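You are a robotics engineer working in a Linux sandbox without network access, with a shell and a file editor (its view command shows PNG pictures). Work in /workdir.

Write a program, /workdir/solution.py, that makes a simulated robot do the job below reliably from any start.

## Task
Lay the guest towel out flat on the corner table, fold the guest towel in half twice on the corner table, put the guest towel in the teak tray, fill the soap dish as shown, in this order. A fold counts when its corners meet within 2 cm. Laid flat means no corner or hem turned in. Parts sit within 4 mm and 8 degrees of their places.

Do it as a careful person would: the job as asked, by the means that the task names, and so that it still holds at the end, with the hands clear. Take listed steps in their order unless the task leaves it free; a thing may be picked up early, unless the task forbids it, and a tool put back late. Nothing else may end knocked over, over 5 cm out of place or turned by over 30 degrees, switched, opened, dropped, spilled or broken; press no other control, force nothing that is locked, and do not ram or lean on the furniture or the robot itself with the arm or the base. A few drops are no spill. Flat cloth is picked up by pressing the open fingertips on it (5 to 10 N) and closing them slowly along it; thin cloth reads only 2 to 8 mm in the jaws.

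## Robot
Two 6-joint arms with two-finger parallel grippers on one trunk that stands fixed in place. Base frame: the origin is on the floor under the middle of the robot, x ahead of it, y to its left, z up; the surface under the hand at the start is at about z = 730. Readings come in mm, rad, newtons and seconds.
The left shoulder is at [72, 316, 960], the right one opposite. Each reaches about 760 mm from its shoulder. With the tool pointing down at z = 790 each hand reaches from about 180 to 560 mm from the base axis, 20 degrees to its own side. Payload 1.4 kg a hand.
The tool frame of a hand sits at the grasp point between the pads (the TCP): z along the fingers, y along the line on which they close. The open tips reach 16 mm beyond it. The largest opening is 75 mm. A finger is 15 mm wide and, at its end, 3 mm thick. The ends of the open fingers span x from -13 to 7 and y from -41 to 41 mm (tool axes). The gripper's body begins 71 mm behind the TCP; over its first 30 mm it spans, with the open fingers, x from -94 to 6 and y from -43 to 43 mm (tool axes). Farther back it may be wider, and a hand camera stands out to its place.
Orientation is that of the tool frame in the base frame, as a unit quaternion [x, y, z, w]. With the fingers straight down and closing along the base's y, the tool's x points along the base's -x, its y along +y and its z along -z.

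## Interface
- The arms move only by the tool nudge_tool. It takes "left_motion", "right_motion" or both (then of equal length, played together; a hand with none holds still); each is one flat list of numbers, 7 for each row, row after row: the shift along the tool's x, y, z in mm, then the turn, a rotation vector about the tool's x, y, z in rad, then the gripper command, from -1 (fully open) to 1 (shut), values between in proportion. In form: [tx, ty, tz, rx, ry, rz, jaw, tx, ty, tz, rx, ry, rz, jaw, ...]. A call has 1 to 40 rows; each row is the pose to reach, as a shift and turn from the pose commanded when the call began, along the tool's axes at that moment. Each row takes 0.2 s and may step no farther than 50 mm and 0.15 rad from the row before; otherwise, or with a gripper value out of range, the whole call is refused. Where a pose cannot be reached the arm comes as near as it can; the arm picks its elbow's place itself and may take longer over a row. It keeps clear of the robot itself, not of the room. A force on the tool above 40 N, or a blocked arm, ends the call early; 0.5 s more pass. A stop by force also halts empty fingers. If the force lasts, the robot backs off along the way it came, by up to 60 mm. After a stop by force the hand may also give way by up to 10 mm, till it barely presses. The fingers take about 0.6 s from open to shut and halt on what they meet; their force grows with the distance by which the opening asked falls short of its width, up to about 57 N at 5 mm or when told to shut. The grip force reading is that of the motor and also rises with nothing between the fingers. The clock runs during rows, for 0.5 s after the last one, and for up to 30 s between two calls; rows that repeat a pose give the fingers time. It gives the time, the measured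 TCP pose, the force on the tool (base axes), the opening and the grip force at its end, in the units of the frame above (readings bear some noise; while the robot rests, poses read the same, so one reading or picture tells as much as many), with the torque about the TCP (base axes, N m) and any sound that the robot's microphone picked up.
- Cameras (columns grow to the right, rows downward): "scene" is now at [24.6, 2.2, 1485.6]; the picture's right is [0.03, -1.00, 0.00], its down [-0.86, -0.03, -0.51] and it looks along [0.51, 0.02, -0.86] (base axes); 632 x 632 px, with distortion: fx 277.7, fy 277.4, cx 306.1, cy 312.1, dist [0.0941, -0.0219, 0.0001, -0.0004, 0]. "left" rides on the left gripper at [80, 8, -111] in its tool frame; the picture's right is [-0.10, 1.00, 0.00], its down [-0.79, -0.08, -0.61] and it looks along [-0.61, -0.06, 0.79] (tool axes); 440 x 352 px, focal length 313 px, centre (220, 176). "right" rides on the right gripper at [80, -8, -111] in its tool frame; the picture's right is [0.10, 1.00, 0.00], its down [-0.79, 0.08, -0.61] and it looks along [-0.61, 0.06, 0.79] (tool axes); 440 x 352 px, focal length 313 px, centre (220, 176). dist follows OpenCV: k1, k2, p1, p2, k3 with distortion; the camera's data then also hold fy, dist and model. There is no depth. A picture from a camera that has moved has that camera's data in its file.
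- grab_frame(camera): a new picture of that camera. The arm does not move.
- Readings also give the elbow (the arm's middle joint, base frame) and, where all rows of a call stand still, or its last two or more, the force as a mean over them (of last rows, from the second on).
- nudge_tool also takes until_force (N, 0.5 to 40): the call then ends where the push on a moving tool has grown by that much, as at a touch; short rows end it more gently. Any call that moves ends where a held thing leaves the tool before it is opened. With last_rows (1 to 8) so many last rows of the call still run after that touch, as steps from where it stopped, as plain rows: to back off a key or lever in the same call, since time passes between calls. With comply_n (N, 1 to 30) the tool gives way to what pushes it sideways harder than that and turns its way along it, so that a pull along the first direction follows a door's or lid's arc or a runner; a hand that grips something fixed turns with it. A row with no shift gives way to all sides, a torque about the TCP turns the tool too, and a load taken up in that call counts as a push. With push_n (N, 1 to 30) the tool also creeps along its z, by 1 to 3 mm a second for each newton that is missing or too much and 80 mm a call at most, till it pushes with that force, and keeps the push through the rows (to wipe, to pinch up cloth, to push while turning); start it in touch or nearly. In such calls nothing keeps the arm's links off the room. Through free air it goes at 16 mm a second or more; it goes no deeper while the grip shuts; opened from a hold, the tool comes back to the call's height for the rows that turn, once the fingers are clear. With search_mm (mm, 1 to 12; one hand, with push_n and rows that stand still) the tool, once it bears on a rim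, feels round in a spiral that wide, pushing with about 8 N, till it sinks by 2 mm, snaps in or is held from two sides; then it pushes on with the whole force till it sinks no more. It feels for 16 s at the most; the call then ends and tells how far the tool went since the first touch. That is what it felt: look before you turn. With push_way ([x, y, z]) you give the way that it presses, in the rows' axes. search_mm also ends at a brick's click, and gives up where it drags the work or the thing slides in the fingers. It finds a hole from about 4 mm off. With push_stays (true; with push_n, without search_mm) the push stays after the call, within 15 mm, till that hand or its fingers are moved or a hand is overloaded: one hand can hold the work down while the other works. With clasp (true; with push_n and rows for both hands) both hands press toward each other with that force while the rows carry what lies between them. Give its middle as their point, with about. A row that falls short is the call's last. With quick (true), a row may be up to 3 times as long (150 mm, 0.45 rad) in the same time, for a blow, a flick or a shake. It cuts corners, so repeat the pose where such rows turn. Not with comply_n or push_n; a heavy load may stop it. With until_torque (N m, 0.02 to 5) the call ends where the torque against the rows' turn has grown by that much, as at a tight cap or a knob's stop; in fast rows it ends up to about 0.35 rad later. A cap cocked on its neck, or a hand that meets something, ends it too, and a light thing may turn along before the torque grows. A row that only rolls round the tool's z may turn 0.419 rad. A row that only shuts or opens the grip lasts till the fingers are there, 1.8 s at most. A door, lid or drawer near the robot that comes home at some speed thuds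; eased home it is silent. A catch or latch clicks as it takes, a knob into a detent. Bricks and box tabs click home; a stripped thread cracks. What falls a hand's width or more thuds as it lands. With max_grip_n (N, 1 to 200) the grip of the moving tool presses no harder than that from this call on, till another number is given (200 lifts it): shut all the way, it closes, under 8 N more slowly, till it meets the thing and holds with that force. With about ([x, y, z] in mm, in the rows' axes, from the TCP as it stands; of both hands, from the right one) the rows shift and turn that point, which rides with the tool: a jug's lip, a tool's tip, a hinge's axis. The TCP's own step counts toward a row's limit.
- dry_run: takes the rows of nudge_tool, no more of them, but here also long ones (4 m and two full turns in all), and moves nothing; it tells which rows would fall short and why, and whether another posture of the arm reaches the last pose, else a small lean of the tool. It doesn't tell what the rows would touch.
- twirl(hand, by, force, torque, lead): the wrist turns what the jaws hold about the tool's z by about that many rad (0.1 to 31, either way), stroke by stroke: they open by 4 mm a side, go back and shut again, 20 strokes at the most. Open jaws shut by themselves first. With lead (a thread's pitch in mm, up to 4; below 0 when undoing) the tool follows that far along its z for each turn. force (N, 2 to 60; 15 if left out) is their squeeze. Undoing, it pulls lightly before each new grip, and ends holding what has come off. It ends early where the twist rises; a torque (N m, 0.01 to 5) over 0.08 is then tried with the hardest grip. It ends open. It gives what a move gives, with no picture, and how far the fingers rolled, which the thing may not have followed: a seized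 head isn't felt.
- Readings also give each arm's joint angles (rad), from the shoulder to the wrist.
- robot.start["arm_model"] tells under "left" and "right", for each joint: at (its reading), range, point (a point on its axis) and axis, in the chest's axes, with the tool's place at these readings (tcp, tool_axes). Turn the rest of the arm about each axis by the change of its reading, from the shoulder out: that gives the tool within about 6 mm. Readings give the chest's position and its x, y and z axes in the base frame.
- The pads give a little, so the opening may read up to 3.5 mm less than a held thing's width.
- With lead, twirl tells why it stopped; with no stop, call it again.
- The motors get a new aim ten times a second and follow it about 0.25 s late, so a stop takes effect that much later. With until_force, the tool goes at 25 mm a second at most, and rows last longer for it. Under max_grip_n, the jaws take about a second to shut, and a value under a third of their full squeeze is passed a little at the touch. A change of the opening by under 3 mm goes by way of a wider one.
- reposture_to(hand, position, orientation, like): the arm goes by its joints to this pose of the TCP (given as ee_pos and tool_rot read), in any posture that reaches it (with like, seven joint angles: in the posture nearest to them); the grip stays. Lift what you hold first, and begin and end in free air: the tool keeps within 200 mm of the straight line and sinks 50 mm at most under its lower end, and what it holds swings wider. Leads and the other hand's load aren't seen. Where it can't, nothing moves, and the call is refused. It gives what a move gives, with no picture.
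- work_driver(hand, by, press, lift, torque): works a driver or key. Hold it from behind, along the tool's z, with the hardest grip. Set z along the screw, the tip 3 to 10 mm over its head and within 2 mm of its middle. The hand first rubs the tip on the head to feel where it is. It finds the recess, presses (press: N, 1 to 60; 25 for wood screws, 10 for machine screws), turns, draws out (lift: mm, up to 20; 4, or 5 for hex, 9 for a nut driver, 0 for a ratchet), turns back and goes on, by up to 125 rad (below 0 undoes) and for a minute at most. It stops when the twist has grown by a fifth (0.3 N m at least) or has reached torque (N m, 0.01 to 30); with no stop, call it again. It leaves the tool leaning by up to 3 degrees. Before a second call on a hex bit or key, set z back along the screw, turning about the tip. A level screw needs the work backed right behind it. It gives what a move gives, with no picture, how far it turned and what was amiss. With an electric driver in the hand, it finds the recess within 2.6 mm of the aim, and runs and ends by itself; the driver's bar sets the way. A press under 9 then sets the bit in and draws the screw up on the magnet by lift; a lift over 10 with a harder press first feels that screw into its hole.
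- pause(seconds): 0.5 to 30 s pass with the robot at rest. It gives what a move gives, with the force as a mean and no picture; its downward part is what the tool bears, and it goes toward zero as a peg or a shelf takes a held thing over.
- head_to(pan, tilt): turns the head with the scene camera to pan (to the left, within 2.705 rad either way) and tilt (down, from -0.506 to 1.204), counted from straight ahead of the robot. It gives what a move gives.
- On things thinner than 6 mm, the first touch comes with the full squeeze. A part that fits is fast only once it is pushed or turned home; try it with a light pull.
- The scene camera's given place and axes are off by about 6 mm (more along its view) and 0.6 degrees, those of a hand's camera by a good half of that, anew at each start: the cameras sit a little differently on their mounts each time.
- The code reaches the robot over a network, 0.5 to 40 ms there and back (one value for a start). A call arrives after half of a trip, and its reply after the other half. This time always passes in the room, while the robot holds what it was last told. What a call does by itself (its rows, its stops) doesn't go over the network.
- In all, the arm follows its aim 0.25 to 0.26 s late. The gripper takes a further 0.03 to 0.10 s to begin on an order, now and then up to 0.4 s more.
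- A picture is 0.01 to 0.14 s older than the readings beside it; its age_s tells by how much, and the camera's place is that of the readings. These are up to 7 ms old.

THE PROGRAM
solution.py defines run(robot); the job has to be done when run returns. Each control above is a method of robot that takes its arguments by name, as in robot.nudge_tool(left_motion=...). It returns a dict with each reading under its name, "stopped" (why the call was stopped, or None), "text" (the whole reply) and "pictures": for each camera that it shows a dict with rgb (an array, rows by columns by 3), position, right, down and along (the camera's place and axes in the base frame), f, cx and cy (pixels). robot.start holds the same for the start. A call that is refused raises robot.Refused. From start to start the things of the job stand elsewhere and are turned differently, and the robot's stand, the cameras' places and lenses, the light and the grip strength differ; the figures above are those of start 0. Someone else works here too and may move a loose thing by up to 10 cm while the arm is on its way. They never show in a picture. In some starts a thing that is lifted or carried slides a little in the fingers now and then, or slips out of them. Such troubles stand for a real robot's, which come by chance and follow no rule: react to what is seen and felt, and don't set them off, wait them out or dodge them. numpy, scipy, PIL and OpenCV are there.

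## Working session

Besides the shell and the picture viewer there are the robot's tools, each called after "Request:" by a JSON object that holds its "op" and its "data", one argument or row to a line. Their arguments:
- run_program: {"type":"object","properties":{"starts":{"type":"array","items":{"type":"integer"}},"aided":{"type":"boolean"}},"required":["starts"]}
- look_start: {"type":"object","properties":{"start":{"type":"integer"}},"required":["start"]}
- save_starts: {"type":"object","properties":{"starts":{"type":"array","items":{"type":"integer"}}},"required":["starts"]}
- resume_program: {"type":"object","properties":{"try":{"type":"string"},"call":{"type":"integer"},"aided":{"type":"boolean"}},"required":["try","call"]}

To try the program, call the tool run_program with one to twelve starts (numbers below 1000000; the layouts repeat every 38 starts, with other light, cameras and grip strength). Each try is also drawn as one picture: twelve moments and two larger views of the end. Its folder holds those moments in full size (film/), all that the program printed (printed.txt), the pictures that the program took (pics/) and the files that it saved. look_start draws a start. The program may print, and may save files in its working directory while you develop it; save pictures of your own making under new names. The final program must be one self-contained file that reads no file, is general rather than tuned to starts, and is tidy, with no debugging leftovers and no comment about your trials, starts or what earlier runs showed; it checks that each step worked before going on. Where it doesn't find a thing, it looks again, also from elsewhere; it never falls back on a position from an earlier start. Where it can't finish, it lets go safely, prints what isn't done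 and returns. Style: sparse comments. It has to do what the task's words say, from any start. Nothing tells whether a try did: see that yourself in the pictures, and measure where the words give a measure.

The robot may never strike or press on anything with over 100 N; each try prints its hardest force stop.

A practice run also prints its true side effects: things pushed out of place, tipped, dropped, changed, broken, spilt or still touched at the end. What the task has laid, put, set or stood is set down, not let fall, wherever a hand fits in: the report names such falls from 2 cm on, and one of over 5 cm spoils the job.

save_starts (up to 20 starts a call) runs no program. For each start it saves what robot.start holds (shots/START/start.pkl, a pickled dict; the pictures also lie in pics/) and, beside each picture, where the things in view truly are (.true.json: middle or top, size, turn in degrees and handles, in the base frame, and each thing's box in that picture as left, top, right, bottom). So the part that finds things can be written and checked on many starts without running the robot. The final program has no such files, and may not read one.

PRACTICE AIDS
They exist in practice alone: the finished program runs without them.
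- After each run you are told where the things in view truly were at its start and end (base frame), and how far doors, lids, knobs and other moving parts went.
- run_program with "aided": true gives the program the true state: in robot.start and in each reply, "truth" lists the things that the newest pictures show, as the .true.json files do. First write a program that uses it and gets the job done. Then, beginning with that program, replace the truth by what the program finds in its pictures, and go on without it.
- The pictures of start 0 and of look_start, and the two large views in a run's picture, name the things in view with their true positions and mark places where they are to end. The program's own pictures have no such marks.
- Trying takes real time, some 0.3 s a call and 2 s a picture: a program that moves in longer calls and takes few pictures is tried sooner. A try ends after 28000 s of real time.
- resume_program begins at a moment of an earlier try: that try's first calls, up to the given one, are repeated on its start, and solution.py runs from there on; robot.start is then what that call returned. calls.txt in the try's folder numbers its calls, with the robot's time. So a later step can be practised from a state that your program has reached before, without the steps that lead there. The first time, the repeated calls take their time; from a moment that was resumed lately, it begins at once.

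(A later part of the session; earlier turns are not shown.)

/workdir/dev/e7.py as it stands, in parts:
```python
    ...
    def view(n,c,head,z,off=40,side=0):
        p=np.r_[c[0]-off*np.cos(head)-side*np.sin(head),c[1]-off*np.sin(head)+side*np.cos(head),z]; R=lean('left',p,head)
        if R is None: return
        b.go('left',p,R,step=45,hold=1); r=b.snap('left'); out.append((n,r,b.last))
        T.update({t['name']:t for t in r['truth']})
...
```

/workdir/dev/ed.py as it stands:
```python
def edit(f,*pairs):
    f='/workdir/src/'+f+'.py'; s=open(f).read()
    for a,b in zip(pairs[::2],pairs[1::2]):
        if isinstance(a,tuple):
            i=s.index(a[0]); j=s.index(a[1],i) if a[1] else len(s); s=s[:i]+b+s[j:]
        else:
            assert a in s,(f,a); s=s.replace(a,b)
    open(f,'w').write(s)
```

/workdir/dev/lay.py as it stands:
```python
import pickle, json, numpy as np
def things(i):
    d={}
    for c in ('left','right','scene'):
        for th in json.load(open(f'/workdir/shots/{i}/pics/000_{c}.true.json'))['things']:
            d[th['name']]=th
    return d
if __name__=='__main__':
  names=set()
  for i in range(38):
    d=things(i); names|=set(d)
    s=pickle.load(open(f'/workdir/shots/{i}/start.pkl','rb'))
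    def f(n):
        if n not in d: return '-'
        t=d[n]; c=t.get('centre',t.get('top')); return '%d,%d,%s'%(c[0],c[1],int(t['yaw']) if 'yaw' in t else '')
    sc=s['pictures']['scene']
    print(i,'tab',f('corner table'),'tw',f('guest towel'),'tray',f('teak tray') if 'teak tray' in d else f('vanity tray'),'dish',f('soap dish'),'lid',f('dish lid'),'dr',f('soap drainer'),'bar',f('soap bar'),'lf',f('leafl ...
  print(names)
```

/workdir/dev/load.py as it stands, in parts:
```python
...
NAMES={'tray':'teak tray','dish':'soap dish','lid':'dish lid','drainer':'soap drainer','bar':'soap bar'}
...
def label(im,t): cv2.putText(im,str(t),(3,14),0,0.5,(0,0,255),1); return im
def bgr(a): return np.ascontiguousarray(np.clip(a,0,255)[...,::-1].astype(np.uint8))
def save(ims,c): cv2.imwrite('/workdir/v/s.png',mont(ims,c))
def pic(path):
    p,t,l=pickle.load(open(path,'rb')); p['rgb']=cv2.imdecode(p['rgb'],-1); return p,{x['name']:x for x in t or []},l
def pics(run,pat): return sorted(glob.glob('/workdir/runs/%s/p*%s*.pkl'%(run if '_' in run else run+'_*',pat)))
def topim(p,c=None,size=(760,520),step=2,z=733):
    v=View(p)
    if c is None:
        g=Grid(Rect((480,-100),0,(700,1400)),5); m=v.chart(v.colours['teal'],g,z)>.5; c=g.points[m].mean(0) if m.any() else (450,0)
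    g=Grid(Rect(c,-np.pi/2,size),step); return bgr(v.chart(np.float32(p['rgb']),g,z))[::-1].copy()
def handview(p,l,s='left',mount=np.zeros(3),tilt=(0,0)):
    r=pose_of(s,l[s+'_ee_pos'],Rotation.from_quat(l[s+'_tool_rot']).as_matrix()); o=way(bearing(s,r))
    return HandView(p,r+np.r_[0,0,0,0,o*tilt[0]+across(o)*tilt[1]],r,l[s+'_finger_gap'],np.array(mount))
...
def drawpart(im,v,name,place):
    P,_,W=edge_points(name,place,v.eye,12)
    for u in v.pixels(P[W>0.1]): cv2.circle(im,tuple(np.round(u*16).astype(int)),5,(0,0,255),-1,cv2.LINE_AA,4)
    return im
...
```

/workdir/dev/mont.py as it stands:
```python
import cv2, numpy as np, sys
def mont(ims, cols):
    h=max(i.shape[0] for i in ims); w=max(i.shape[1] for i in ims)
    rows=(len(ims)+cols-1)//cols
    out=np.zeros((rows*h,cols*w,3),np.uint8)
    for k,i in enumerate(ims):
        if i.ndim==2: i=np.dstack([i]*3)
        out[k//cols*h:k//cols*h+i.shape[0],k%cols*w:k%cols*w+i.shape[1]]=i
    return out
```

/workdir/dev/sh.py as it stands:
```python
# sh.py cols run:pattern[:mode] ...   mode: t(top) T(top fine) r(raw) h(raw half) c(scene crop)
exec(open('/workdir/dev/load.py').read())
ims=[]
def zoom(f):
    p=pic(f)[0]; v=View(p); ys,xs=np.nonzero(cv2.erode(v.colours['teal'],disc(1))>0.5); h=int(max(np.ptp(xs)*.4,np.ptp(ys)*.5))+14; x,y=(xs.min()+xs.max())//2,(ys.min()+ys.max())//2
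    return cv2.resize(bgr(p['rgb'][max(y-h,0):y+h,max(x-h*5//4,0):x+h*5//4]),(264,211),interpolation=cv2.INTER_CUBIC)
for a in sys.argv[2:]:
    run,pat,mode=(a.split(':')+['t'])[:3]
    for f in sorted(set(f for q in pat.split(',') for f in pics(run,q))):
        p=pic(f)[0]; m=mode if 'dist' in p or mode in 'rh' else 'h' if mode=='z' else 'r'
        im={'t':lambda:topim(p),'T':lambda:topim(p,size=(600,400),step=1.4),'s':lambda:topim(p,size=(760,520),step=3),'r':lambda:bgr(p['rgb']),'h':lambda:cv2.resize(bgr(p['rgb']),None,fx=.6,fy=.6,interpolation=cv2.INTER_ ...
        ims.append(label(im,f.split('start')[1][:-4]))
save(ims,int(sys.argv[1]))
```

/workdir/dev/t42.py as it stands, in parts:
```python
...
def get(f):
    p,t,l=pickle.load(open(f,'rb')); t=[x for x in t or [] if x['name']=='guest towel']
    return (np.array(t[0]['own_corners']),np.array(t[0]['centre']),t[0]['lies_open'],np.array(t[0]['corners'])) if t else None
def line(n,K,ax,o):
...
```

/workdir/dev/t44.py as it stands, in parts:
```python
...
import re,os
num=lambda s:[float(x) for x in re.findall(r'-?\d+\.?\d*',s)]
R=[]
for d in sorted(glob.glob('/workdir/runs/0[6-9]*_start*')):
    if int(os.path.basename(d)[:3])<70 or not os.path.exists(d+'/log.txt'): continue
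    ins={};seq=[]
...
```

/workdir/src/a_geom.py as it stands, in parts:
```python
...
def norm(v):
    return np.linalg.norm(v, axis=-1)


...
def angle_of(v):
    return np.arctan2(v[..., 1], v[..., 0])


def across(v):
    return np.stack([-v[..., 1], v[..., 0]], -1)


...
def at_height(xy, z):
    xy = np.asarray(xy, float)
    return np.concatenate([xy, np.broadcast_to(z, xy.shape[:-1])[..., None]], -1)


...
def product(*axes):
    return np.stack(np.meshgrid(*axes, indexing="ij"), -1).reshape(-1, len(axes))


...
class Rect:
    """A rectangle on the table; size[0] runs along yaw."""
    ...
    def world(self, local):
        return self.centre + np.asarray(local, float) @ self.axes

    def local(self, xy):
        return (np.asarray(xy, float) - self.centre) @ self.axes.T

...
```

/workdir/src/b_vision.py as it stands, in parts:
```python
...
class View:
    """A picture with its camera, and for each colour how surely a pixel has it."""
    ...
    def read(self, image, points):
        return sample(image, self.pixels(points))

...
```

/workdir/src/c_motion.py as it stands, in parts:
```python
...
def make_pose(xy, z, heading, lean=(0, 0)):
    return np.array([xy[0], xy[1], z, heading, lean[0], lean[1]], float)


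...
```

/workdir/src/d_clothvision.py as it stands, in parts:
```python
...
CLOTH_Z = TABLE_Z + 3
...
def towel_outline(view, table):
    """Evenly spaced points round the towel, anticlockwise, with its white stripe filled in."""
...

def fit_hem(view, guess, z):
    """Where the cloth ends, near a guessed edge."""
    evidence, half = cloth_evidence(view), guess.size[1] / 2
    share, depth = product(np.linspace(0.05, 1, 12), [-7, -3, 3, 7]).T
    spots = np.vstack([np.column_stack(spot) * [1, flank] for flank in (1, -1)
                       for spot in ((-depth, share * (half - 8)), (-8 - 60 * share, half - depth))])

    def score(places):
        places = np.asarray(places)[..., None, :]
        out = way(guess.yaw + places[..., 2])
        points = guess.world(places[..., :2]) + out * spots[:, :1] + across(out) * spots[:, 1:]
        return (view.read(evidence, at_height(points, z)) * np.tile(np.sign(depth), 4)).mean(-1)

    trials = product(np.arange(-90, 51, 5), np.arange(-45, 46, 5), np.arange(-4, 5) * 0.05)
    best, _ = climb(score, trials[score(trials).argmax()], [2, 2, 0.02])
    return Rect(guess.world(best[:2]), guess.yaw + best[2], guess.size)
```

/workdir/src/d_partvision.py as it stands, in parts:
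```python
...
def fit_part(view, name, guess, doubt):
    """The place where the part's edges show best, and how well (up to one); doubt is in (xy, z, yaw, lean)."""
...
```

```bash
cd /workdir/dev && cat > t45.py <<'E'
exec(open('load.py').read())
import re,os
num=lambda s:[float(x) for x in re.findall(r'-?\d+\.?\d*',s)]
ims=[]
for d in sorted(glob.glob('/workdir/runs/0[6-9]*_start*')):
    if int(os.path.basename(d)[:3])<66 or not os.path.exists(d+'/log.txt'): continue
    L=open(d+'/log.txt').read().split('\n')
    for i,l in enumerate(L):
        if l.startswith('# hem') and 'left' in l:
            v=num(l); a,b=np.array(v[3:5]),np.array(v[5:7]); f=d+'/'+L[i-1].split()[2]+'.pkl'
            p,t,_=pic(f); view=View(p)
            line=Rect((a+b)/2,angle_of(across(a-b)),(0,norm(a-b)))
            o=line.local(towel_outline(view,Rect((a+b)/2,0,(600,700))))
            bow=norm(np.linspace(a,b,25)[1:-1,None]-line.world(o)).min(1).max()
            K=np.array(t['guest towel']['own_corners']) if t else np.zeros((4,3)); K=K[np.argsort(K[:,0])[:2]]; K=K[np.argsort(-K[:,1])]
            n=os.path.basename(d).replace('_start','/')
            print(n,v[:3],'bow %.1f'%bow,'len %d'%norm(a-b),'true len %d'%norm(K[0]-K[1]),(K[:,:2]-[a,b]).round().ravel())
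            ims.append(label(topim(p,c=(a+b)/2+[40,0],size=(600,170),step=1.6),n+' %.0f'%bow))
save(ims,4)
E
python3 t45.py
```

```text
066/26 [3.0, 8.5, 0.72] bow 3.5 len 491 true len 494 [-9. -3. -3. -6.]
066/30 [-17.0, 9.5, 1.29] bow 4.4 len 494 true len 492 [11. -7. 10. -6.]
067/12 [-5.0, 6.8, 0.29] bow 3.6 len 498 true len 496 [ 0. -8.  1. -6.]
067/23 [-4.3, -1.5, -1.43] bow 4.1 len 499 true len 496 [-15.  -4. -10.  -2.]
067/25 [-26.7, 0.5, -0.14] bow 17.8 len 499 true len 494 [-11.  -2.  21.   1.]
067/33 [-0.2, 1.8, -0.14] bow 4.0 len 500 true len 498 [-6. -8. -5. -6.]
067/4 [-22.3, 5.7, 4.3] bow 11.3 len 497 true len 493 [ 11. -14.  44.  -7.]
067/4 [-1.3, -1.5, -0.57] bow 4.4 len 495 true len 497 [ 10. -14.  14. -16.]
067/7 [-9.5, 3.5, 0.29] bow 4.0 len 494 true len 491 [1. 3. 2. 6.]
078/10 [-6.8, 9.2, 2.86] bow 8.8 len 499 true len 496 [12. -1.  9.  3.]
078/16 [-7.2, 5.3, 1.43] bow 3.4 len 502 true len 498 [-10.  -4.  -6.   0.]
078/17 [-5.5, 6.5, 0.29] bow 2.9 len 509 true len 497 [ 4. -4.  2.  8.]
078/2 [-14.0, -0.5, -2.29] bow 7.8 len 501 true len 495 [5. 2. 6. 8.]
091/13 [-7.7, 5.0, 1.58] bow 3.0 len 494 true len 492 [ 5. -9.  4. -6.]
091/19 [-8.0, 4.5, 0.57] bow 7.2 len 491 true len 492 [  4. -13.   6. -14.]
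091/35 [-5.0, -1.7, -1.15] bow 10.4 len 492 true len 496 [ 9.  1.  1. -3.]
091/5 [-8.2, 5.7, 0.43] bow 5.1 len 501 true len 497 [-1. -4. -3.  0.]
093/51 [-13.2, 4.2, -0.14] bow 4.5 len 500 true len 496 [  2. -11.   7.  -7.]
093/54 [-6.3, 5.2, 1.86] bow 3.2 len 506 true len 497 [ 1. -6. -1.  3.]
093/56 [-23.0, 6.0, -5.16] bow 17.0 len 488 true len 492 [ 45. -13.  24. -14.]
093/57 [-9.3, -0.2, -3.15] bow 13.5 len 503 true len 495 [ 21.  -5. -11.   4.]
093/57 [-3.0, -0.0, -1.0] bow 4.1 len 505 true len 497 [ -9.  -4. -12.   4.]
093/69 [-12.0, 10.2, 3.29] bow 15.3 len 502 true len 492 [-1. -4. 20.  8.]
093/69 [-9.0, 10.5, 0.43] bow 6.5 len 503 true len 495 [ 0. -4. -7.  4.]
093/73 [-12.3, -1.0, 2.29] bow 10.6 len 514 true len 493 [18.  9. 30. 30.]
093/73 [-1.2, -0.7, 0.29] bow 3.4 len 508 true len 497 [ 2.  8. -0. 20.]
```

View /workdir/v/s.png

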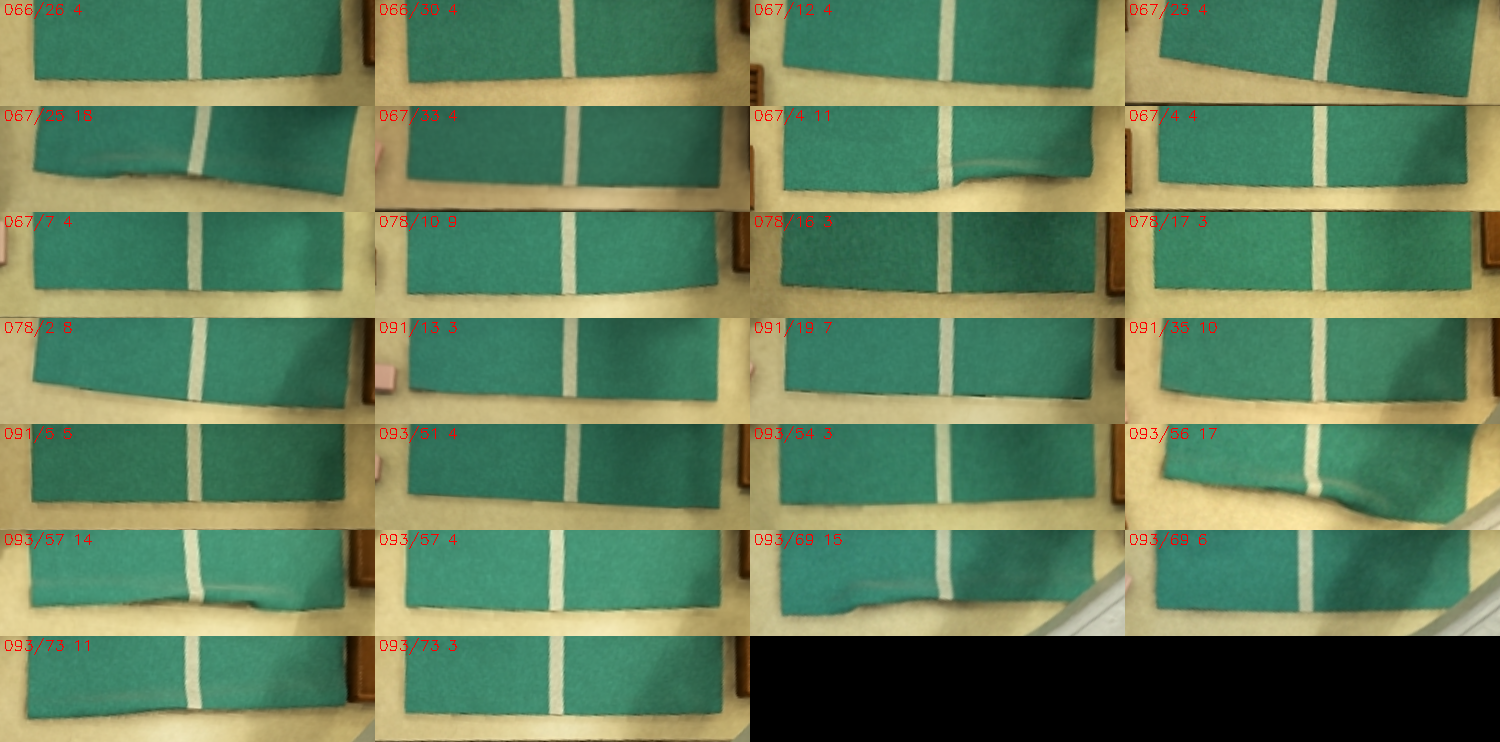

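```bash
cd /workdir && python3 - <<'E'
exec(open('dev/ed.py').read())
edit('d_clothvision','def fit_hem(view','''def hem_hollow(view, hem):
    """How deeply a hem is hollowed, as it is where a part of it has rolled under."""
    along, depth = np.linspace(-0.46, 0.46, 47) * hem.size[1], np.arange(-45, 45)
    points = at_height(hem.world(product(along, depth)[:, ::-1]), CLOTH_Z)
    reach = (view.read(view.colours["teal"], points).reshape(len(along), -1) > 0.5).sum(1)
    shown = ndimage.minimum_filter1d(reach, 3) > 15
    along, reach = along[shown], ndimage.median_filter(reach[shown], 3)
    trios = product(*[range(len(along))] * 3)
    a, b, c = trios[(np.diff(trios) > 0).all(1)].T
    return np.max(reach[a] - reach[b] + (reach[c] - reach[a]) * (along[b] - along[a]) / (along[c] - along[a]), initial=0)


def fit_hem(view''')
E
cd dev; sed -i "s/^            print(n,v.*/            print(n,'%.1f'%hem_hollow(view,line),end=' | ')/" t45.py; python3 t45.py; echo; cd ..; grep -h "tray seen\|tray off" runs/093_start*/log.txt | cut -c1-60 | paste - - - ; grep -B1 "tray seen" runs/093_start69/log.txt | grep pic; grep -A45 "SEAT" runs/093_start54/log.txt | tail -44 | cut -c1-130
```

```text
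066/26 1.5 | 066/30 1.5 | 067/12 1.1 | 067/23 1.3 | 067/25 14.2 | 067/33 0.9 | 067/4 13.6 | 067/4 1.3 | 067/7 1.6 | 078/10 1.6 | 078/16 1.8 | 078/17 1.1 | 078/2 1.9 | 091/13 1.3 | 091/19 2.9 | 091/35 1.4 | 091/5 1.7 | 093/51 1.4 | 093/54 1.1 | 093/56 14.6 | 093/57 14.7 | 093/57 1.8 | 093/69 15.3 | 093/69 1.1 | 093/73 6.4 | 093/73 1.0 | 
# tray seen [ 5.9 -2.8 -1.2] 0.78	# tray off [ 4.9 -7.5 -0. ]	# tray seen [10.1 -6.4 -0.1] 0.71
# tray seen [ 9.7 -9.7  0.3] 0.75	# tray off [-4.7 10.6  0. ]	# tray seen [-3.1  6.2 -2.3] 0.8
# tray off [-1.5 -5.5  0. ]	# tray seen [-7.4  4.2  0.1] 0.68	# tray seen [-1.7  1.6 -2.8] 0.82
# tray off [-1.6 11.  -0. ]	# tray seen [ 26.9 -29.9  -0.8] 0.76	# tray off [-6.9  0.7 -0. ]
# tray seen [ 21.4 -32.9  -1. ] 0.72	# tray off [ 2.7 10.   0. ]	# tray seen [ 25.7 -29.7  -1.1] 0.71
# tray seen [ 26.7 -31.   -0.7] 0.7	# tray off [0.2 7.5 0. ]	# tray seen [-11.5  -2.9   1.4] 0.84
# tray off [-10.9 -10.5   0. ]	# tray seen [-15.5  -8.1   3.9] 0.87	# tray off [-0.5 -4.5 -0. ]
# tray seen [-8.5 -9.8 12.4] 0.87	# tray off [-0.   2.5  0. ]	# tray seen [-2.1 -4.6 -0.1] 0.71
# tray seen [-9.7 -9.6  9.8] 0.86	# tray off [ 1.4 17.   0. ]	# tray seen [-20.  -25.3  30.6] 0.32
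# tray off [ 11.8 -14.3   0. ]	# tray seen [  1.3 -45.5   3.5] 0.24	# tray seen [  0.6 -44.4   4.6] 0.27
# tray seen [  3.2 -40.6   4.8] 0.21	# tray seen [  2.  -40.1   2.8] 0.22	# tray seen [ -3.7 -34.6  28.1] 0.35
# tray off [ 0.3 40.6 -0. ]	# tray seen [ -2.7 -31.2  22.2] 0.35	# tray off [ 5.2 19.7  0. ]
# tray seen [-6.7 13.7 -0.9] 0.86	# tray off [1. 3. 0.]	# tray seen [-8.6 18.2 -0.4] 0.81
# tray seen [-9.3 15.1  0.2] 0.87	# tray off [1.  8.5 0. ]	
24 pic p012_r
366 pic p089_r
373 pic p093_r
398 pic p102_r
402 pic p104_r
406 pic p106_r
419 pic p110_r
316 pic p083_s [[354,-313,739],[361,-311,751],[376,-314,757],[365,-322,739]] 0.26 788.0
# grip lid 0.82 112.5 0.7
# grip lid 0.82 112.5 0.7
317 t492  l n14 [562.8 566.3 786.4] [20 36 12] F [1 0 2] g 75.0
318 pic p084_l
# locate lid [  6.7 -11.4  -0.4] [ 0.2  0.6 -1.2] 0.33
319 t495  l n4 [619.1 571.  805.1] [19 36 12] F [-3 -2  0] g 75.0
320 pic p085_l
# locate lid [-2.8 -2.4 -1. ] [-0.4 -0.3  0.1] 0.49
321 t496  l n2 [619.9 571.9 806.2] [20 36 12] F [-1  0  0] g 42.0
322 t497  l n1 [619.3 566.2 793.6] [19 36 11] F [-5 -3  1] g 42.0
323 t498  l n1 [621.8 566.8 790.8] [19 37 12] F [2 1 0] g 42.0
324 t499  l n1 [621.9 567.  781. ] [19 37 12] F [ 8  5 -1] g 42.0
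325 t499  l n1 [621.5 566.8 778.8] [19 37 11] F [0 0 1] g 42.0
326 t502  l n4 [621.5 567.  776.5] [19 37 12] F [-1  0  0] g 21.4
327 t503  l n5 [614.  562.9 798.8] [19 34 10] F [ 4  1 -2] g 21.4
328 pic p086_l
# locate lid [-1.9 -2.2  0.4] [-0.3 -1.4 -2.4] 0.4
329 t506  l n14 [531.9 559.2 829.8] [11 37  6] F [ 0 -1  0] g 0.0 !! stopped in row 8 (left hand): the held thing left the tool; t
330 t508  l n7 [429.8 538.7 832.7] [ 1 38 -1] F [2 2 0] g 0.0
331 t509  l n1 [432.4 539.2 832.6] [ 1 39 -1] F [1 0 2] g 0.0
332 t510  l n1 [430.1 539.8 828. ] [ 1 39 -1] F [0 0 1] g 0.0
333 t510  l n1 [431.3 540.2 822.8] [ 1 39 -1] F [0 0 1] g 0.0
334 t511  l n1 [429.4 539.3 817.3] [ 0 39 -1] F [-2 -4  0] g 0.0
335 t512  l n1 [430.7 539.  812.4] [ 0 39 -1] F [2 1 1] g 0.0
336 t513  l n1 [430.3 539.6 808.1] [ 1 39 -1] F [0 1 1] g 0.0
337 t513  l n1 [430.5 540.4 802.5] [ 1 39 -1] F [0 0 1] g 0.0
338 t514  l n1 [430.2 539.7 797.6] [ 1 39 -1] F [-2 -2  2] g 0.0
339 t515  l n1 [430.1 538.2 792.5] [ 1 39 -1] F [0 0 1] g 0.0
340 t516  l n1 [430.3 538.5 787.3] [ 1 39 -1] F [0 0 0] g 0.0
341 t516  l n1 [430.5 539.4 781.9] [ 1 39 -1] F [-1  0  0] g 0.0
342 t517  l n1 [431.9 539.3 778.3] [ 1 39 -1] F [0 0 1] g 0.0
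343 t518  l n1 [430.2 538.7 773.4] [ 1 39 -1] F [0 0 0] g 0.0
344 t519  l n1 [430.2 540.1 767.4] [ 0 39 -1] F [2 1 2] g 0.0
345 t519  l n1 [431.1 539.6 762.8] [ 0 39 -1] F [ 0 -1  1] g 0.0
# down [0.5 0.2] -14.71 true 
346 t520  l n1 [431.1 539.6 762.8] [ 0 39 -1] F [1 0 1] g 0.0
347 t521  l n3 [430.8 539.5 761.2] [ 0 39 -1] F [-1 -1  0] g 41.8
348 t523  l n4 [430.8 538.7 807.3] [ 0 39 -1] F [ 0  0 -2] g 41.8
349 t526  l n11 [ 335.   487.4 1212. ] [35 69 47] F [-1  0 -1] g 41.8
350 t526 reposture_to l n0 [ 332.3  486.  1211.5] [34 70 47] F [ 1 -2  2] g 41.8
351 pic p087_s [[354,-313,739],[361,-311,751],[376,-314,757],[365,-322,739]] 0.26 788.0
# grip lid 0.63 90.0 0.6
352 t531  l n14 [492.4 482.1 797.3] [ 0 33 -2] F [1 1 1] g 74.8
```

```bash
cd /workdir && awk '/^352 /{p=1} p' runs/093_start54/log.txt | grep -v "^[0-9]* t" | cut -c1-90 | head -16; awk '/^# SEAT/{p=1} p' runs/093_start56/log.txt | cut -c1-110 | sed -n 2,52p; python3 dev/sh.py 6 093_start69:088,089,093,102,106,012:h 093_start54:083,086,087,088,089,090:h
```

```text
353 pic p088_l
# locate dish [-16.6 -14.3  -1.4] [ 3.4  0.5 -0.4] 0.25
# TROUBLE the dish is not where it was
358 pic p089_s [[354,-313,739],[361,-311,751],[376,-314,757],[365,-322,739]] 0.26 788.0
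# grip lid 0.63 90.0 0.6
# grip lid 0.63 90.0 0.6
360 pic p090_l
# locate lid [-30.2 -20.2   2.3] [-19.6   0.4  -0.2] 0.26
# TROUBLE the lid is not where it was
365 pic p091_s [[354,-313,739],[361,-311,751],[376,-314,757],[365,-322,739]] 0.26 788.0
# grip lid 0.64 90.0 0.6
# grip lid 0.64 90.0 0.6
367 pic p092_l
# locate lid [-41.8 -21.4  10.4] [ 8.  -0.4  0.9] 0.2
# TROUBLE the lid is not where it was
372 pic p093_s [[354,-313,739],[361,-311,751],[376,-314,757],[365,-322,739]] 0.26 788.0
484 t901  l n26 [ 332.4  485.2 1207.2] [34 70 48] F [ 1  0 -2] g 74.9
485 pic p114_s [[226,-574,739],[224,-526,739],[215,-572,739],[228,-579,744]] 0.3 774.0
# grip bar 3.59 0.0 -0.0
# grip bar 3.59 0.0 -0.0
486 t906  l n21 [216.4 110.3 815.3] [ 90 -32  -5] F [-1  2  2] g 74.9
487 pic p115_l
# locate bar [  9.4 -11.1  -2.2] [ 1.5 -0.6  0.4] 0.77
488 t909  l n3 [224.1 116.4 779.6] [ 91 -24 -11] F [ 1 -1 -1] g 74.9
489 pic p116_l
# locate bar [0.6 1.1 0.2] [ 0.5 -0.8  0.1] 0.78
490 t910  l n1 [225.1 116.1 779.8] [ 92 -24 -11] F [ 1  0 -1] g 61.6
491 t910  l n1 [222.9 114.9 772.9] [ 92 -25 -12] F [ 1 -1 -1] g 61.6
492 t911  l n1 [224.6 115.4 763.5] [ 92 -26 -11] F [-1  0  0] g 61.6
493 t912  l n1 [225.5 114.7 761.7] [ 92 -27 -10] F [ 1  2 10] g 61.6
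494 t913  l n1 [227.  114.3 761.5] [ 92 -29  -9] F [ 0  6 15] g 61.2
495 t917  l n5 [223.4 101.6 766.5] [ 92 -31 -13] F [ 1  1 11] g 0.0
496 t918  l n5 [222.5 114.7 784.4] [ 92 -29  -8] F [ 0  0 -1] g 0.0
# TROUBLE the bar is not in the fingers
497 t919  l n1 [222.5 114.7 784.4] [ 91 -29  -8] F [ 0 -1  0] g 0.0
498 t921  l n4 [223.4 114.6 784.8] [ 92 -29  -8] F [0 0 0] g 61.9
499 t922  l n4 [223.7 114.7 833.5] [ 92 -29  -7] F [ 1  1 -1] g 61.9
500 t927  l n21 [ 331.1  485.8 1208.7] [35 70 48] F [ 0 -2 -4] g 61.9
501 pic p117_s [[226,-574,739],[224,-526,739],[215,-572,739],[228,-579,744]] 0.3 774.0
502 t928 head_to
503 pic p118_s [[226,-574,739],[224,-526,739],[215,-572,739],[228,-579,744]] 0.3 774.0
504 t930 head_to
505 t931 head_to
506 pic p119_s [[226,-574,739],[224,-526,739],[215,-572,739],[228,-579,744]] 0.3 774.0
507 t932 head_to
# grip bar 0.0 0.0 -0.0
508 t939  l n26 [364.2  91.8 836.8] [-91   0   0] F [-1  2  0] g 74.2
509 pic p120_l
# locate seated bar [-8.2  8.1 -0. ] [0.2 0.  0. ] 0.5
# SEAT [-8.2  8.1 -0. ] [0.2 0.  0. ] true -175,41 z0 y4 t0
510 t940  l n1 [363.8  91.2 836.4] [-91  -1   0] F [-4  4  1] g 61.9
511 t941  l n1 [369.5  76.  820.7] [-93  -1   0] F [-4  5  0] g 61.9
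512 t942  l n1 [372.2  72.7 807. ] [-94  -1   0] F [-4  5  1] g 61.9
513 t942  l n1 [372.2  72.8 790.6] [-94  -1   0] F [0 0 1] g 61.9
514 t943  l n1 [369.4  74.2 776.3] [-94  -1   0] F [-2  4  1] g 61.9
515 t946  l n5 [368.5  74.3 774.8] [-93  -1   0] F [-1  0  1] g 0.4
516 t948  l n5 [368.6  75.4 811.2] [-93  -1   0] F [ 0  0 -1] g 0.4
# TROUBLE the bar is not in the fingers
517 t949  l n1 [368.6  75.3 811.1] [-93  -1   0] F [ 0  0 -2] g 0.4
518 t950  l n4 [369.   75.2 813.3] [-93  -1   0] F [0 1 0] g 62.3
519 t952  l n4 [369.   75.9 862.3] [-93  -1   1] F [ 5 -3  0] g 62.3
520 t958  l n26 [ 333.1  485.5 1209.3] [34 70 48] F [ 0  0 -1] g 62.3
521 pic p121_s [[226,-574,739],[224,-526,739],[215,-572,739],[228,-579,744]] 0.3 774.0
522 t959 head_to
523 pic p122_s [[226,-574,739],[224,-526,739],[215,-572,739],[228,-579,744]] 0.3 774.0
524 t960 head_to
525 t962 head_to
```

View /workdir/v/s.png

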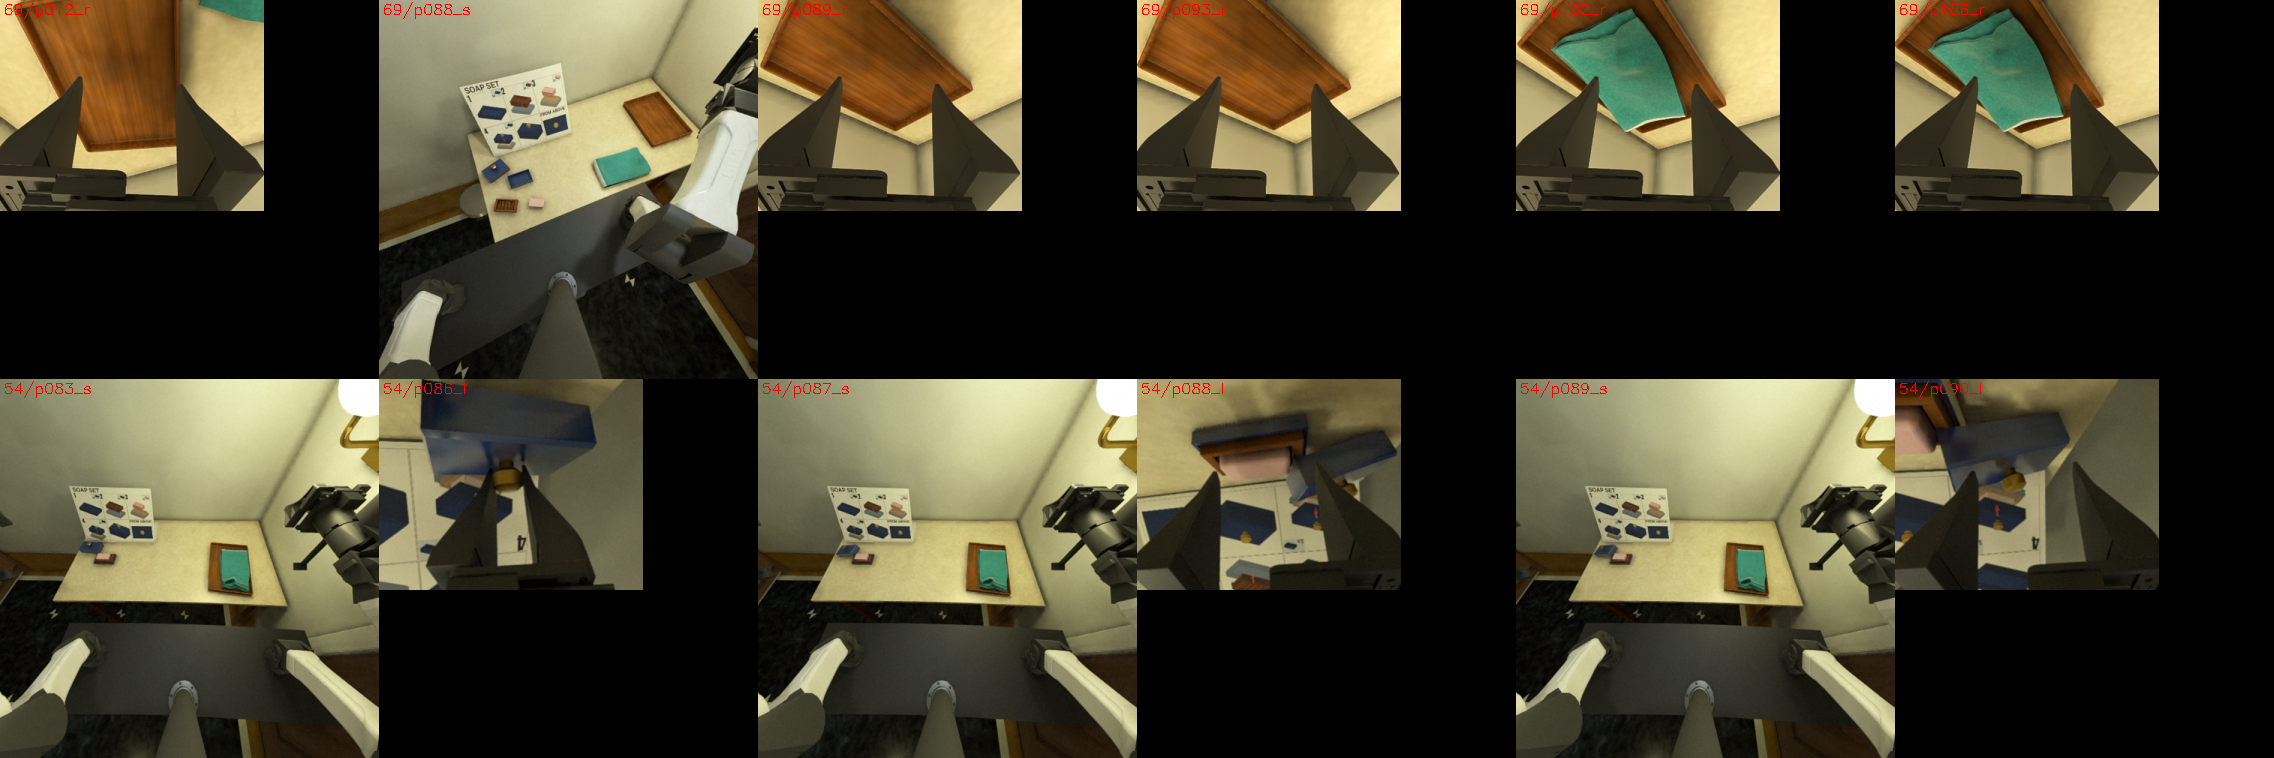

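```bash
cd /workdir && cat src/d_partvision.py | sed -n 1,75p; grep -h -B1 "_held" runs/09[13]_start*/log.txt | grep -o "g [0-9.]*" | tr '\n' ' '; python3 dev/sh.py 6 093_start57:068,069,070:h 093_start73:press:h 093_start54:press:h 093_start51:press:h 093_start69:press:h
```

```text
# ---------------------------------------------------------------- seeing with the hand cameras

FINGER_OUTLINE = np.array([(-25, 0.7, -25), (-5.5, 0.7, 16), (5.2, 0.7, 16), (5.2, 3.2, 16), (3.7, 8, -12), (3.5, 21, -40)])
BAR_ROUNDING = 5.0
MATTNESS = {"blue": 0.2, "wood": 0.5, "pink": 1.0}


def colour_of(name):
    return COLOURS[name.split()[-1]]


def place_of(rect):
    return make_pose(rect.centre, TABLE_Z, rect.yaw)


def on_fingers(points, hand, gap):
    """Places in the room of points given on one finger, for both fingers."""
    return hand[:3] + (np.add(points, [0, gap / 2, 0]) * [[[1, 1, 1]], [[1, -1, 1]]]) @ frame(hand).T


class HandView(View):
    """A hand camera's picture, put right by what is known of the hand's tilt and the camera's mount."""

    def __init__(self, picture, hand, as_read, gap, mount):
        turn = frame(hand) @ frame(as_read).T
        axes = {key: turn @ picture[key] for key in ("right", "down", "along")}
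        eye = hand[:3] + turn @ (picture["position"] - hand[:3]) + mount @ list(axes.values())
        super().__init__({**picture, **axes, "position": eye})
        self.hand, self.gap = hand, gap
        tip, root = FINGER_OUTLINE[:5], [*FINGER_OUTLINE[[0, 4]], (4, 33, -62), (-70, 0, -62), (4, 0, -75)]
        palm = on_fingers(product([-94, 6], [-90, 90], [-68, -90]), hand, 0)[0]
        for hull in (*on_fingers(tip, hand, gap), *on_fingers(root, hand, gap), palm):
            self.hide(hull)

    def hide(self, hull):
        self.clear *= 1 - cv2.dilate(self.cover(hull), disc(4))


def find_mount(views):
    """The shift of a hand camera, along its own axes, that puts the fingers where it sees them."""
    outline = np.linspace(FINGER_OUTLINE[:-1], FINGER_OUTLINE[1:], 9, axis=1)[:, 1:-1].reshape(-1, 3)
    inward = np.repeat([(0, 1, 0), (0, 1, 0), (-0.8, 0, -0.6), (0, -1, 0), (0, -1, 0)], 7, 0)

    def score(shifts, depth):
        total = 0
        for view in views:
            shift = (np.asarray(shifts) @ view.axes.T)[..., None, None, :]
            inner, outer = (view.read(view.rgb, on_fingers(outline + sign * depth * inward, view.hand, view.gap) - shift)
                            for sign in (1, -1))
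            total = total + np.tanh((outer.max(-1) - inner.max(-1)) / 150).mean((-1, -2))
        return total

    trials = product(*[np.arange(-8, 9, 1.0)] * 2, np.arange(-12, 13, 4.0))
    return climb(lambda shift: score(shift, 0.5), trials[score(trials, 1.2).argmax()], [0.5, 0.5, 2])[0]


def edge_points(name, places, eye, count):
    """Points along a part's edges, their inward ways and their weights; a place is the pose of its foot."""
    places, radius, mattness = np.asarray(places), BAR_ROUNDING * name.endswith("bar"), MATTNESS[colour_of(name)]
    half = np.array(SIZES[name]) / 2 - radius
    face, level, along = product(range(4), [1, -1], np.linspace(-0.9, 0.9, count)).T
    outward, axes = way(face * np.pi / 2), np.swapaxes(frame(places) @ DOWN, -1, -2)
    local = at_height((outward + across(outward) * along[:, None]) * half[:2], radius + half[2] * (1 + level))
    points = places[..., None, :3] + local @ axes
    facing = ramp(((eye - points) * (at_height(outward, 0.0) @ axes)).sum(-1), 0, 4)
    normal = unit(np.cross(at_height(across(outward), 0.0) @ axes, eye - points))
    weights = np.where(level > 0, 1 - facing * mattness, facing * mattness)
    return points + normal * radius, -normal, weights


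def step_across(view, image, points, inward):
    """The change of an image across edge points, and whether those are in clear sight."""
    clear = view.read(view.clear, points + inward) * view.read(view.clear, points - inward) > 0.99
    return view.read(image, points + inward) - view.read(image, points - inward), clear

g 4.3 g 8.6 g 4.7 g 7.8 g 4.2 g 8.4 g 4.4 g 8.5 g 4.8 g 8.3 g 4.0 g 8.0 g 5.8 g 14.0 g 3.0 g 4.6 g 10.9 g 4.4 g 4.4 g 10.8 g 4.2 g 8.4 
```

View /workdir/v/s.png

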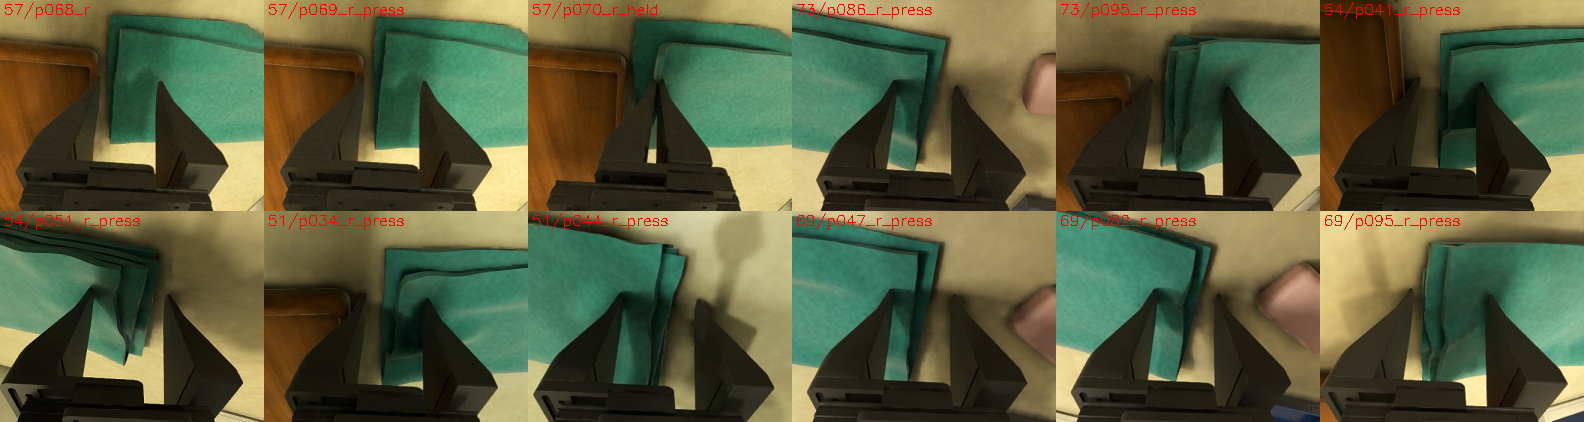

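```bash
cd /workdir; sed -n 76,125p src/d_partvision.py; grep -B4 "p069_r_press\|p114_r_press" runs/093_start57/log.txt | cut -c1-100; cd dev; cat > t46.py <<'E'
exec(open('load.py').read())
def calib(run):
    s=pickle.load(open(sorted(glob.glob('/workdir/runs/%s/keep_*.pkl'%run))[0],'rb'))[1]['w'][3]
    return s['bench'][3]['mounts'],s['bench'][3]['arms'][3]['tilt']
def hv(run,n):
    m,t=calib(run); f=pics(run,'%03d'%n)[0]; s='left' if '_l' in f[-12:] else 'right'; p,tr,l=pic(f)
    return handview(p,l,s,m[s],t[s]),tr,p
if __name__=='__main__':
  ims=[]
  print(np.degrees(calib('093_start69')[1]['right']))
  for run,n,name,ds in [('093_start69',k,'tray',[(42,10,.12,.02),(54,20,.12,.06)]) for k in (12,89,93,102,106,110)]+[('093_start54',k,'lid',[(42,20,.25,.02),(42,20,.4,.25)]) for k in (90,92)]+[('093_start54',88,'dish',[(42,20,.25,.02),(42,20,.25,.06)])]:
    v,tr,p=hv(run,n); T=pic(pics(run,'%03d'%(n-1))[0])[1]; T.update(tr); t=T.get(NAMES[name]) or T['vanity tray']
    g=make_pose(t.get('centre') or t['top'],730,np.radians(t['yaw'])+(np.pi/2 if name=='tray' else 0))
    for d in ds:
        t0=time.time(); f,fit=fit_part(v,name,g,d); print(n,name,d,'%.2f'%fit,f[:3]-g[:3],np.degrees(f[3:]-g[3:]),t.get('tilt'),'%.1fs'%(time.time()-t0))
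        ims.append(cv2.resize(label(drawpart(bgr(p['rgb']),v,name,f),n),None,fx=.6,fy=.6,interpolation=cv2.INTER_AREA))
  save(ims,6)
E
python3 t46.py; grep calib ../runs/093_start69/log.txt
```

```text
def edge_score(view, name, places, depth, count):
    points, inward, weights = edge_points(name, places, view.eye, count)
    inward *= depth * max(SIZES[name][0] / 150, 1)
    tint, clear = step_across(view, view.tints[colour_of(name)], points, inward)
    contrast = ramp(norm(step_across(view, view.rgb, points, inward)[0]), 5, 45)
    return ((tint + contrast * ramp(tint, 0, 0.1)) * weights * clear).sum(-1) / (2 * (weights * clear).sum(-1) + 0.6 * count)


def snap_to_edges(view, name, place, guess, doubt):
    pixel = norm(place[:3] - view.eye) / view.focal[0]
    tint, plain = view.tints[colour_of(name)], view.rgb / 255
    for image, reach in ((tint, 7), (tint, 4), (plain, 2), (plain, 2)):
        points, inward, weights = edge_points(name, place, view.eye, 20)
        depths = pixel * np.linspace(-reach, reach, 41)[:, None]
        step, clear = step_across(view, image, points + depths[..., None] * inward, pixel * inward)
        step = ndimage.gaussian_filter1d(step if image is tint else norm(step), 10 / reach, axis=0, mode="nearest")
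        best = step.argmax(0)
        weights = weights * clear.all(0) * (best % 40 > 0) * ramp(step.max(0), 0.03, 0.15)
        edges = points + depths[best] * inward

        def misses(trial):
            moved, normal, _ = edge_points(name, trial, view.eye, 20)
            miss = ((moved - edges) * normal).sum(1) / (0.2 * reach * pixel)
            return np.append(weights * np.sign(miss) * np.sqrt(np.log1p(miss ** 2)), (trial - guess) / doubt)

        place = least_squares(misses, place, x_scale=[1, 1, 1, 0.02, 0.02, 0.02], ftol=1e-4).x
    return place


def fit_part(view, name, guess, doubt):
    """The place where the part's edges show best, and how well (up to one); doubt is in (xy, z, yaw, lean)."""
    def span(limit, step):
        return np.arange(-(limit // step), limit // step + 1) * step

    def best_near(place, offsets, turns, depth):
        trials = place + product(offsets, offsets, [0], turns, [0], [0])
        return trials[edge_score(view, name, trials, depth, 5).argmax()]

    rough = best_near(guess, span(doubt[0], 3), span(doubt[2], 0.06), 4)
    sight = view.eye - rough[:3] - UP * SIZES[name][2]
    starts = [best_near(shifted(rough, rise * sight[:2] / sight[2], rise), span(min(doubt[0], 12), 1.5),
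                        span(min(doubt[2], 0.065), 0.03), 2) for rise in span(doubt[1], 10)]
    places = [snap_to_edges(view, name, start, guess, np.repeat(doubt, [2, 1, 1, 2])) for start in starts + [guess]]
    fits = edge_score(view, name, places, 1.0, 12)
    return places[fits.argmax()], fits.max()


277 t511  r n2 [ 416.5 -413.8  776.2] [3 4 7] F [-2  1  4] g 45.9
278 t512  r n1 [ 416.7 -414.   775.4] [3 4 8] F [-4  2  8] g 45.6
279 t512  r n1 [ 416.9 -413.6  774.7] [3 4 8] F [-5  2 12] g 45.6
280 t513  r n2 [ 417.1 -414.6  773.9] [3 4 8] F [ 2  0 17] g 45.6
281 pic p069_r_press
--
473 t891  r n1 [ 412.9 -395.9  767. ] [1 4 8] F [-1  1 -1] g 45.6
474 t892  r n3 [ 411.3 -395.6  748.4] [1 4 8] F [ 1 -1  4] g 45.6
475 t893  r n1 [ 411.2 -396.   748. ] [1 4 8] F [ 6 -2  5] g 45.6
476 t894  r n1 [ 411.5 -395.6  747.4] [1 5 8] F [ 5 -2 10] g 45.6
477 pic p114_r_press
[-4.7  1.4]
12 tray (42, 10, 0.12, 0.02) 0.29 [ 19.5 -40.5  28.2] [-3.2 -0.3 -0.4] 0 0.6s
12 tray (54, 20, 0.12, 0.06) 0.39 [-32.1 -19.4  33.9] [-4.   4.  -3.1] 0 0.9s
89 tray (42, 10, 0.12, 0.02) 0.24 [  9.7 -51.3   3.6] [-3.3  0.4 -0.1] 0 0.5s
89 tray (54, 20, 0.12, 0.06) 0.26 [ 11.9 -41.2  18.5] [-3.4  3.3  1.1] 0 0.9s
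93 tray (42, 10, 0.12, 0.02) 0.27 [  8.9 -50.2   4.5] [-3.2  0.5 -0.1] 0 0.6s
93 tray (54, 20, 0.12, 0.06) 0.27 [  9.7 -48.3   3.4] [-3.2  3.   0.3] 0 1.0s
102 tray (42, 10, 0.12, 0.02) 0.21 [ 10.9 -46.3   4.8] [-3.8  0.6 -0.5] 0 0.6s
102 tray (54, 20, 0.12, 0.06) 0.40 [  9.5 -49.5  29.3] [-3.1  3.3 -6.5] 0 1.0s
106 tray (42, 10, 0.12, 0.02) 0.21 [  6.  -40.    0.8] [-3.6  0.4  0. ] 0 0.6s
106 tray (54, 20, 0.12, 0.06) 0.63 [  4.4 -40.4  29.9] [-2.4  3.8 -1.6] 0 1.1s
110 tray (42, 10, 0.12, 0.02) 0.35 [  5.4 -34.2  22.6] [-3.4  1.  -0.7] 0 0.6s
110 tray (54, 20, 0.12, 0.06) 0.70 [ 10.4 -36.7  24.2] [-3.5  2.4 -2.2] 0 0.9s
90 lid (42, 20, 0.25, 0.02) 0.35 [ 0.5 -7.   2.4] [ 1.7  1.1 -0. ] 16 1.1s
90 lid (42, 20, 0.4, 0.25) 0.32 [-1.1 -6.6  1.6] [1.7 1.4 1.6] 16 1.4s
92 lid (42, 20, 0.25, 0.02) 0.35 [ 3.5 -5.7  4.4] [ 0.1  1.4 -1.1] 16 1.1s
92 lid (42, 20, 0.4, 0.25) 0.34 [ 3.4 -5.6  4. ] [ 0.1  1.9 -0.2] 16 1.4s
88 dish (42, 20, 0.25, 0.02) 0.26 [ 4.1 -1.8 -1.5] [ 2.   0.2 -0.7] 0 1.1s
88 dish (42, 20, 0.25, 0.06) 0.28 [ 4.6 -1.8 -1.6] [ 1.7  0.9 -1.3] 0 1.1s
# calib left [-0.8  0.8  0. ] 0.62 [ -3.3 -16.9   5.2] [-1.9  1.5]
# calib left [-0.8  0.8  0. ] 0.7 [ -3.1 -15.6   4.3] [-1.9  1.5]
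# calib left [-0.8  0.8  0. ] 0.71 [ -2.9 -15.5   5.1] [-2.2  1.6]
# calib right [0.  3.3 0. ] 0.44 [  3.7 -44.    6.2] [-4.7  7.6]
# calib right [0.  3.3 0. ] 0.85 [ -4.8 -35.5  15.8] [-4.7  1.4]
# calib right [0.  3.3 0. ] 0.82 [ -0.6 -40.4  16.5] [-5.7  1.3]
```

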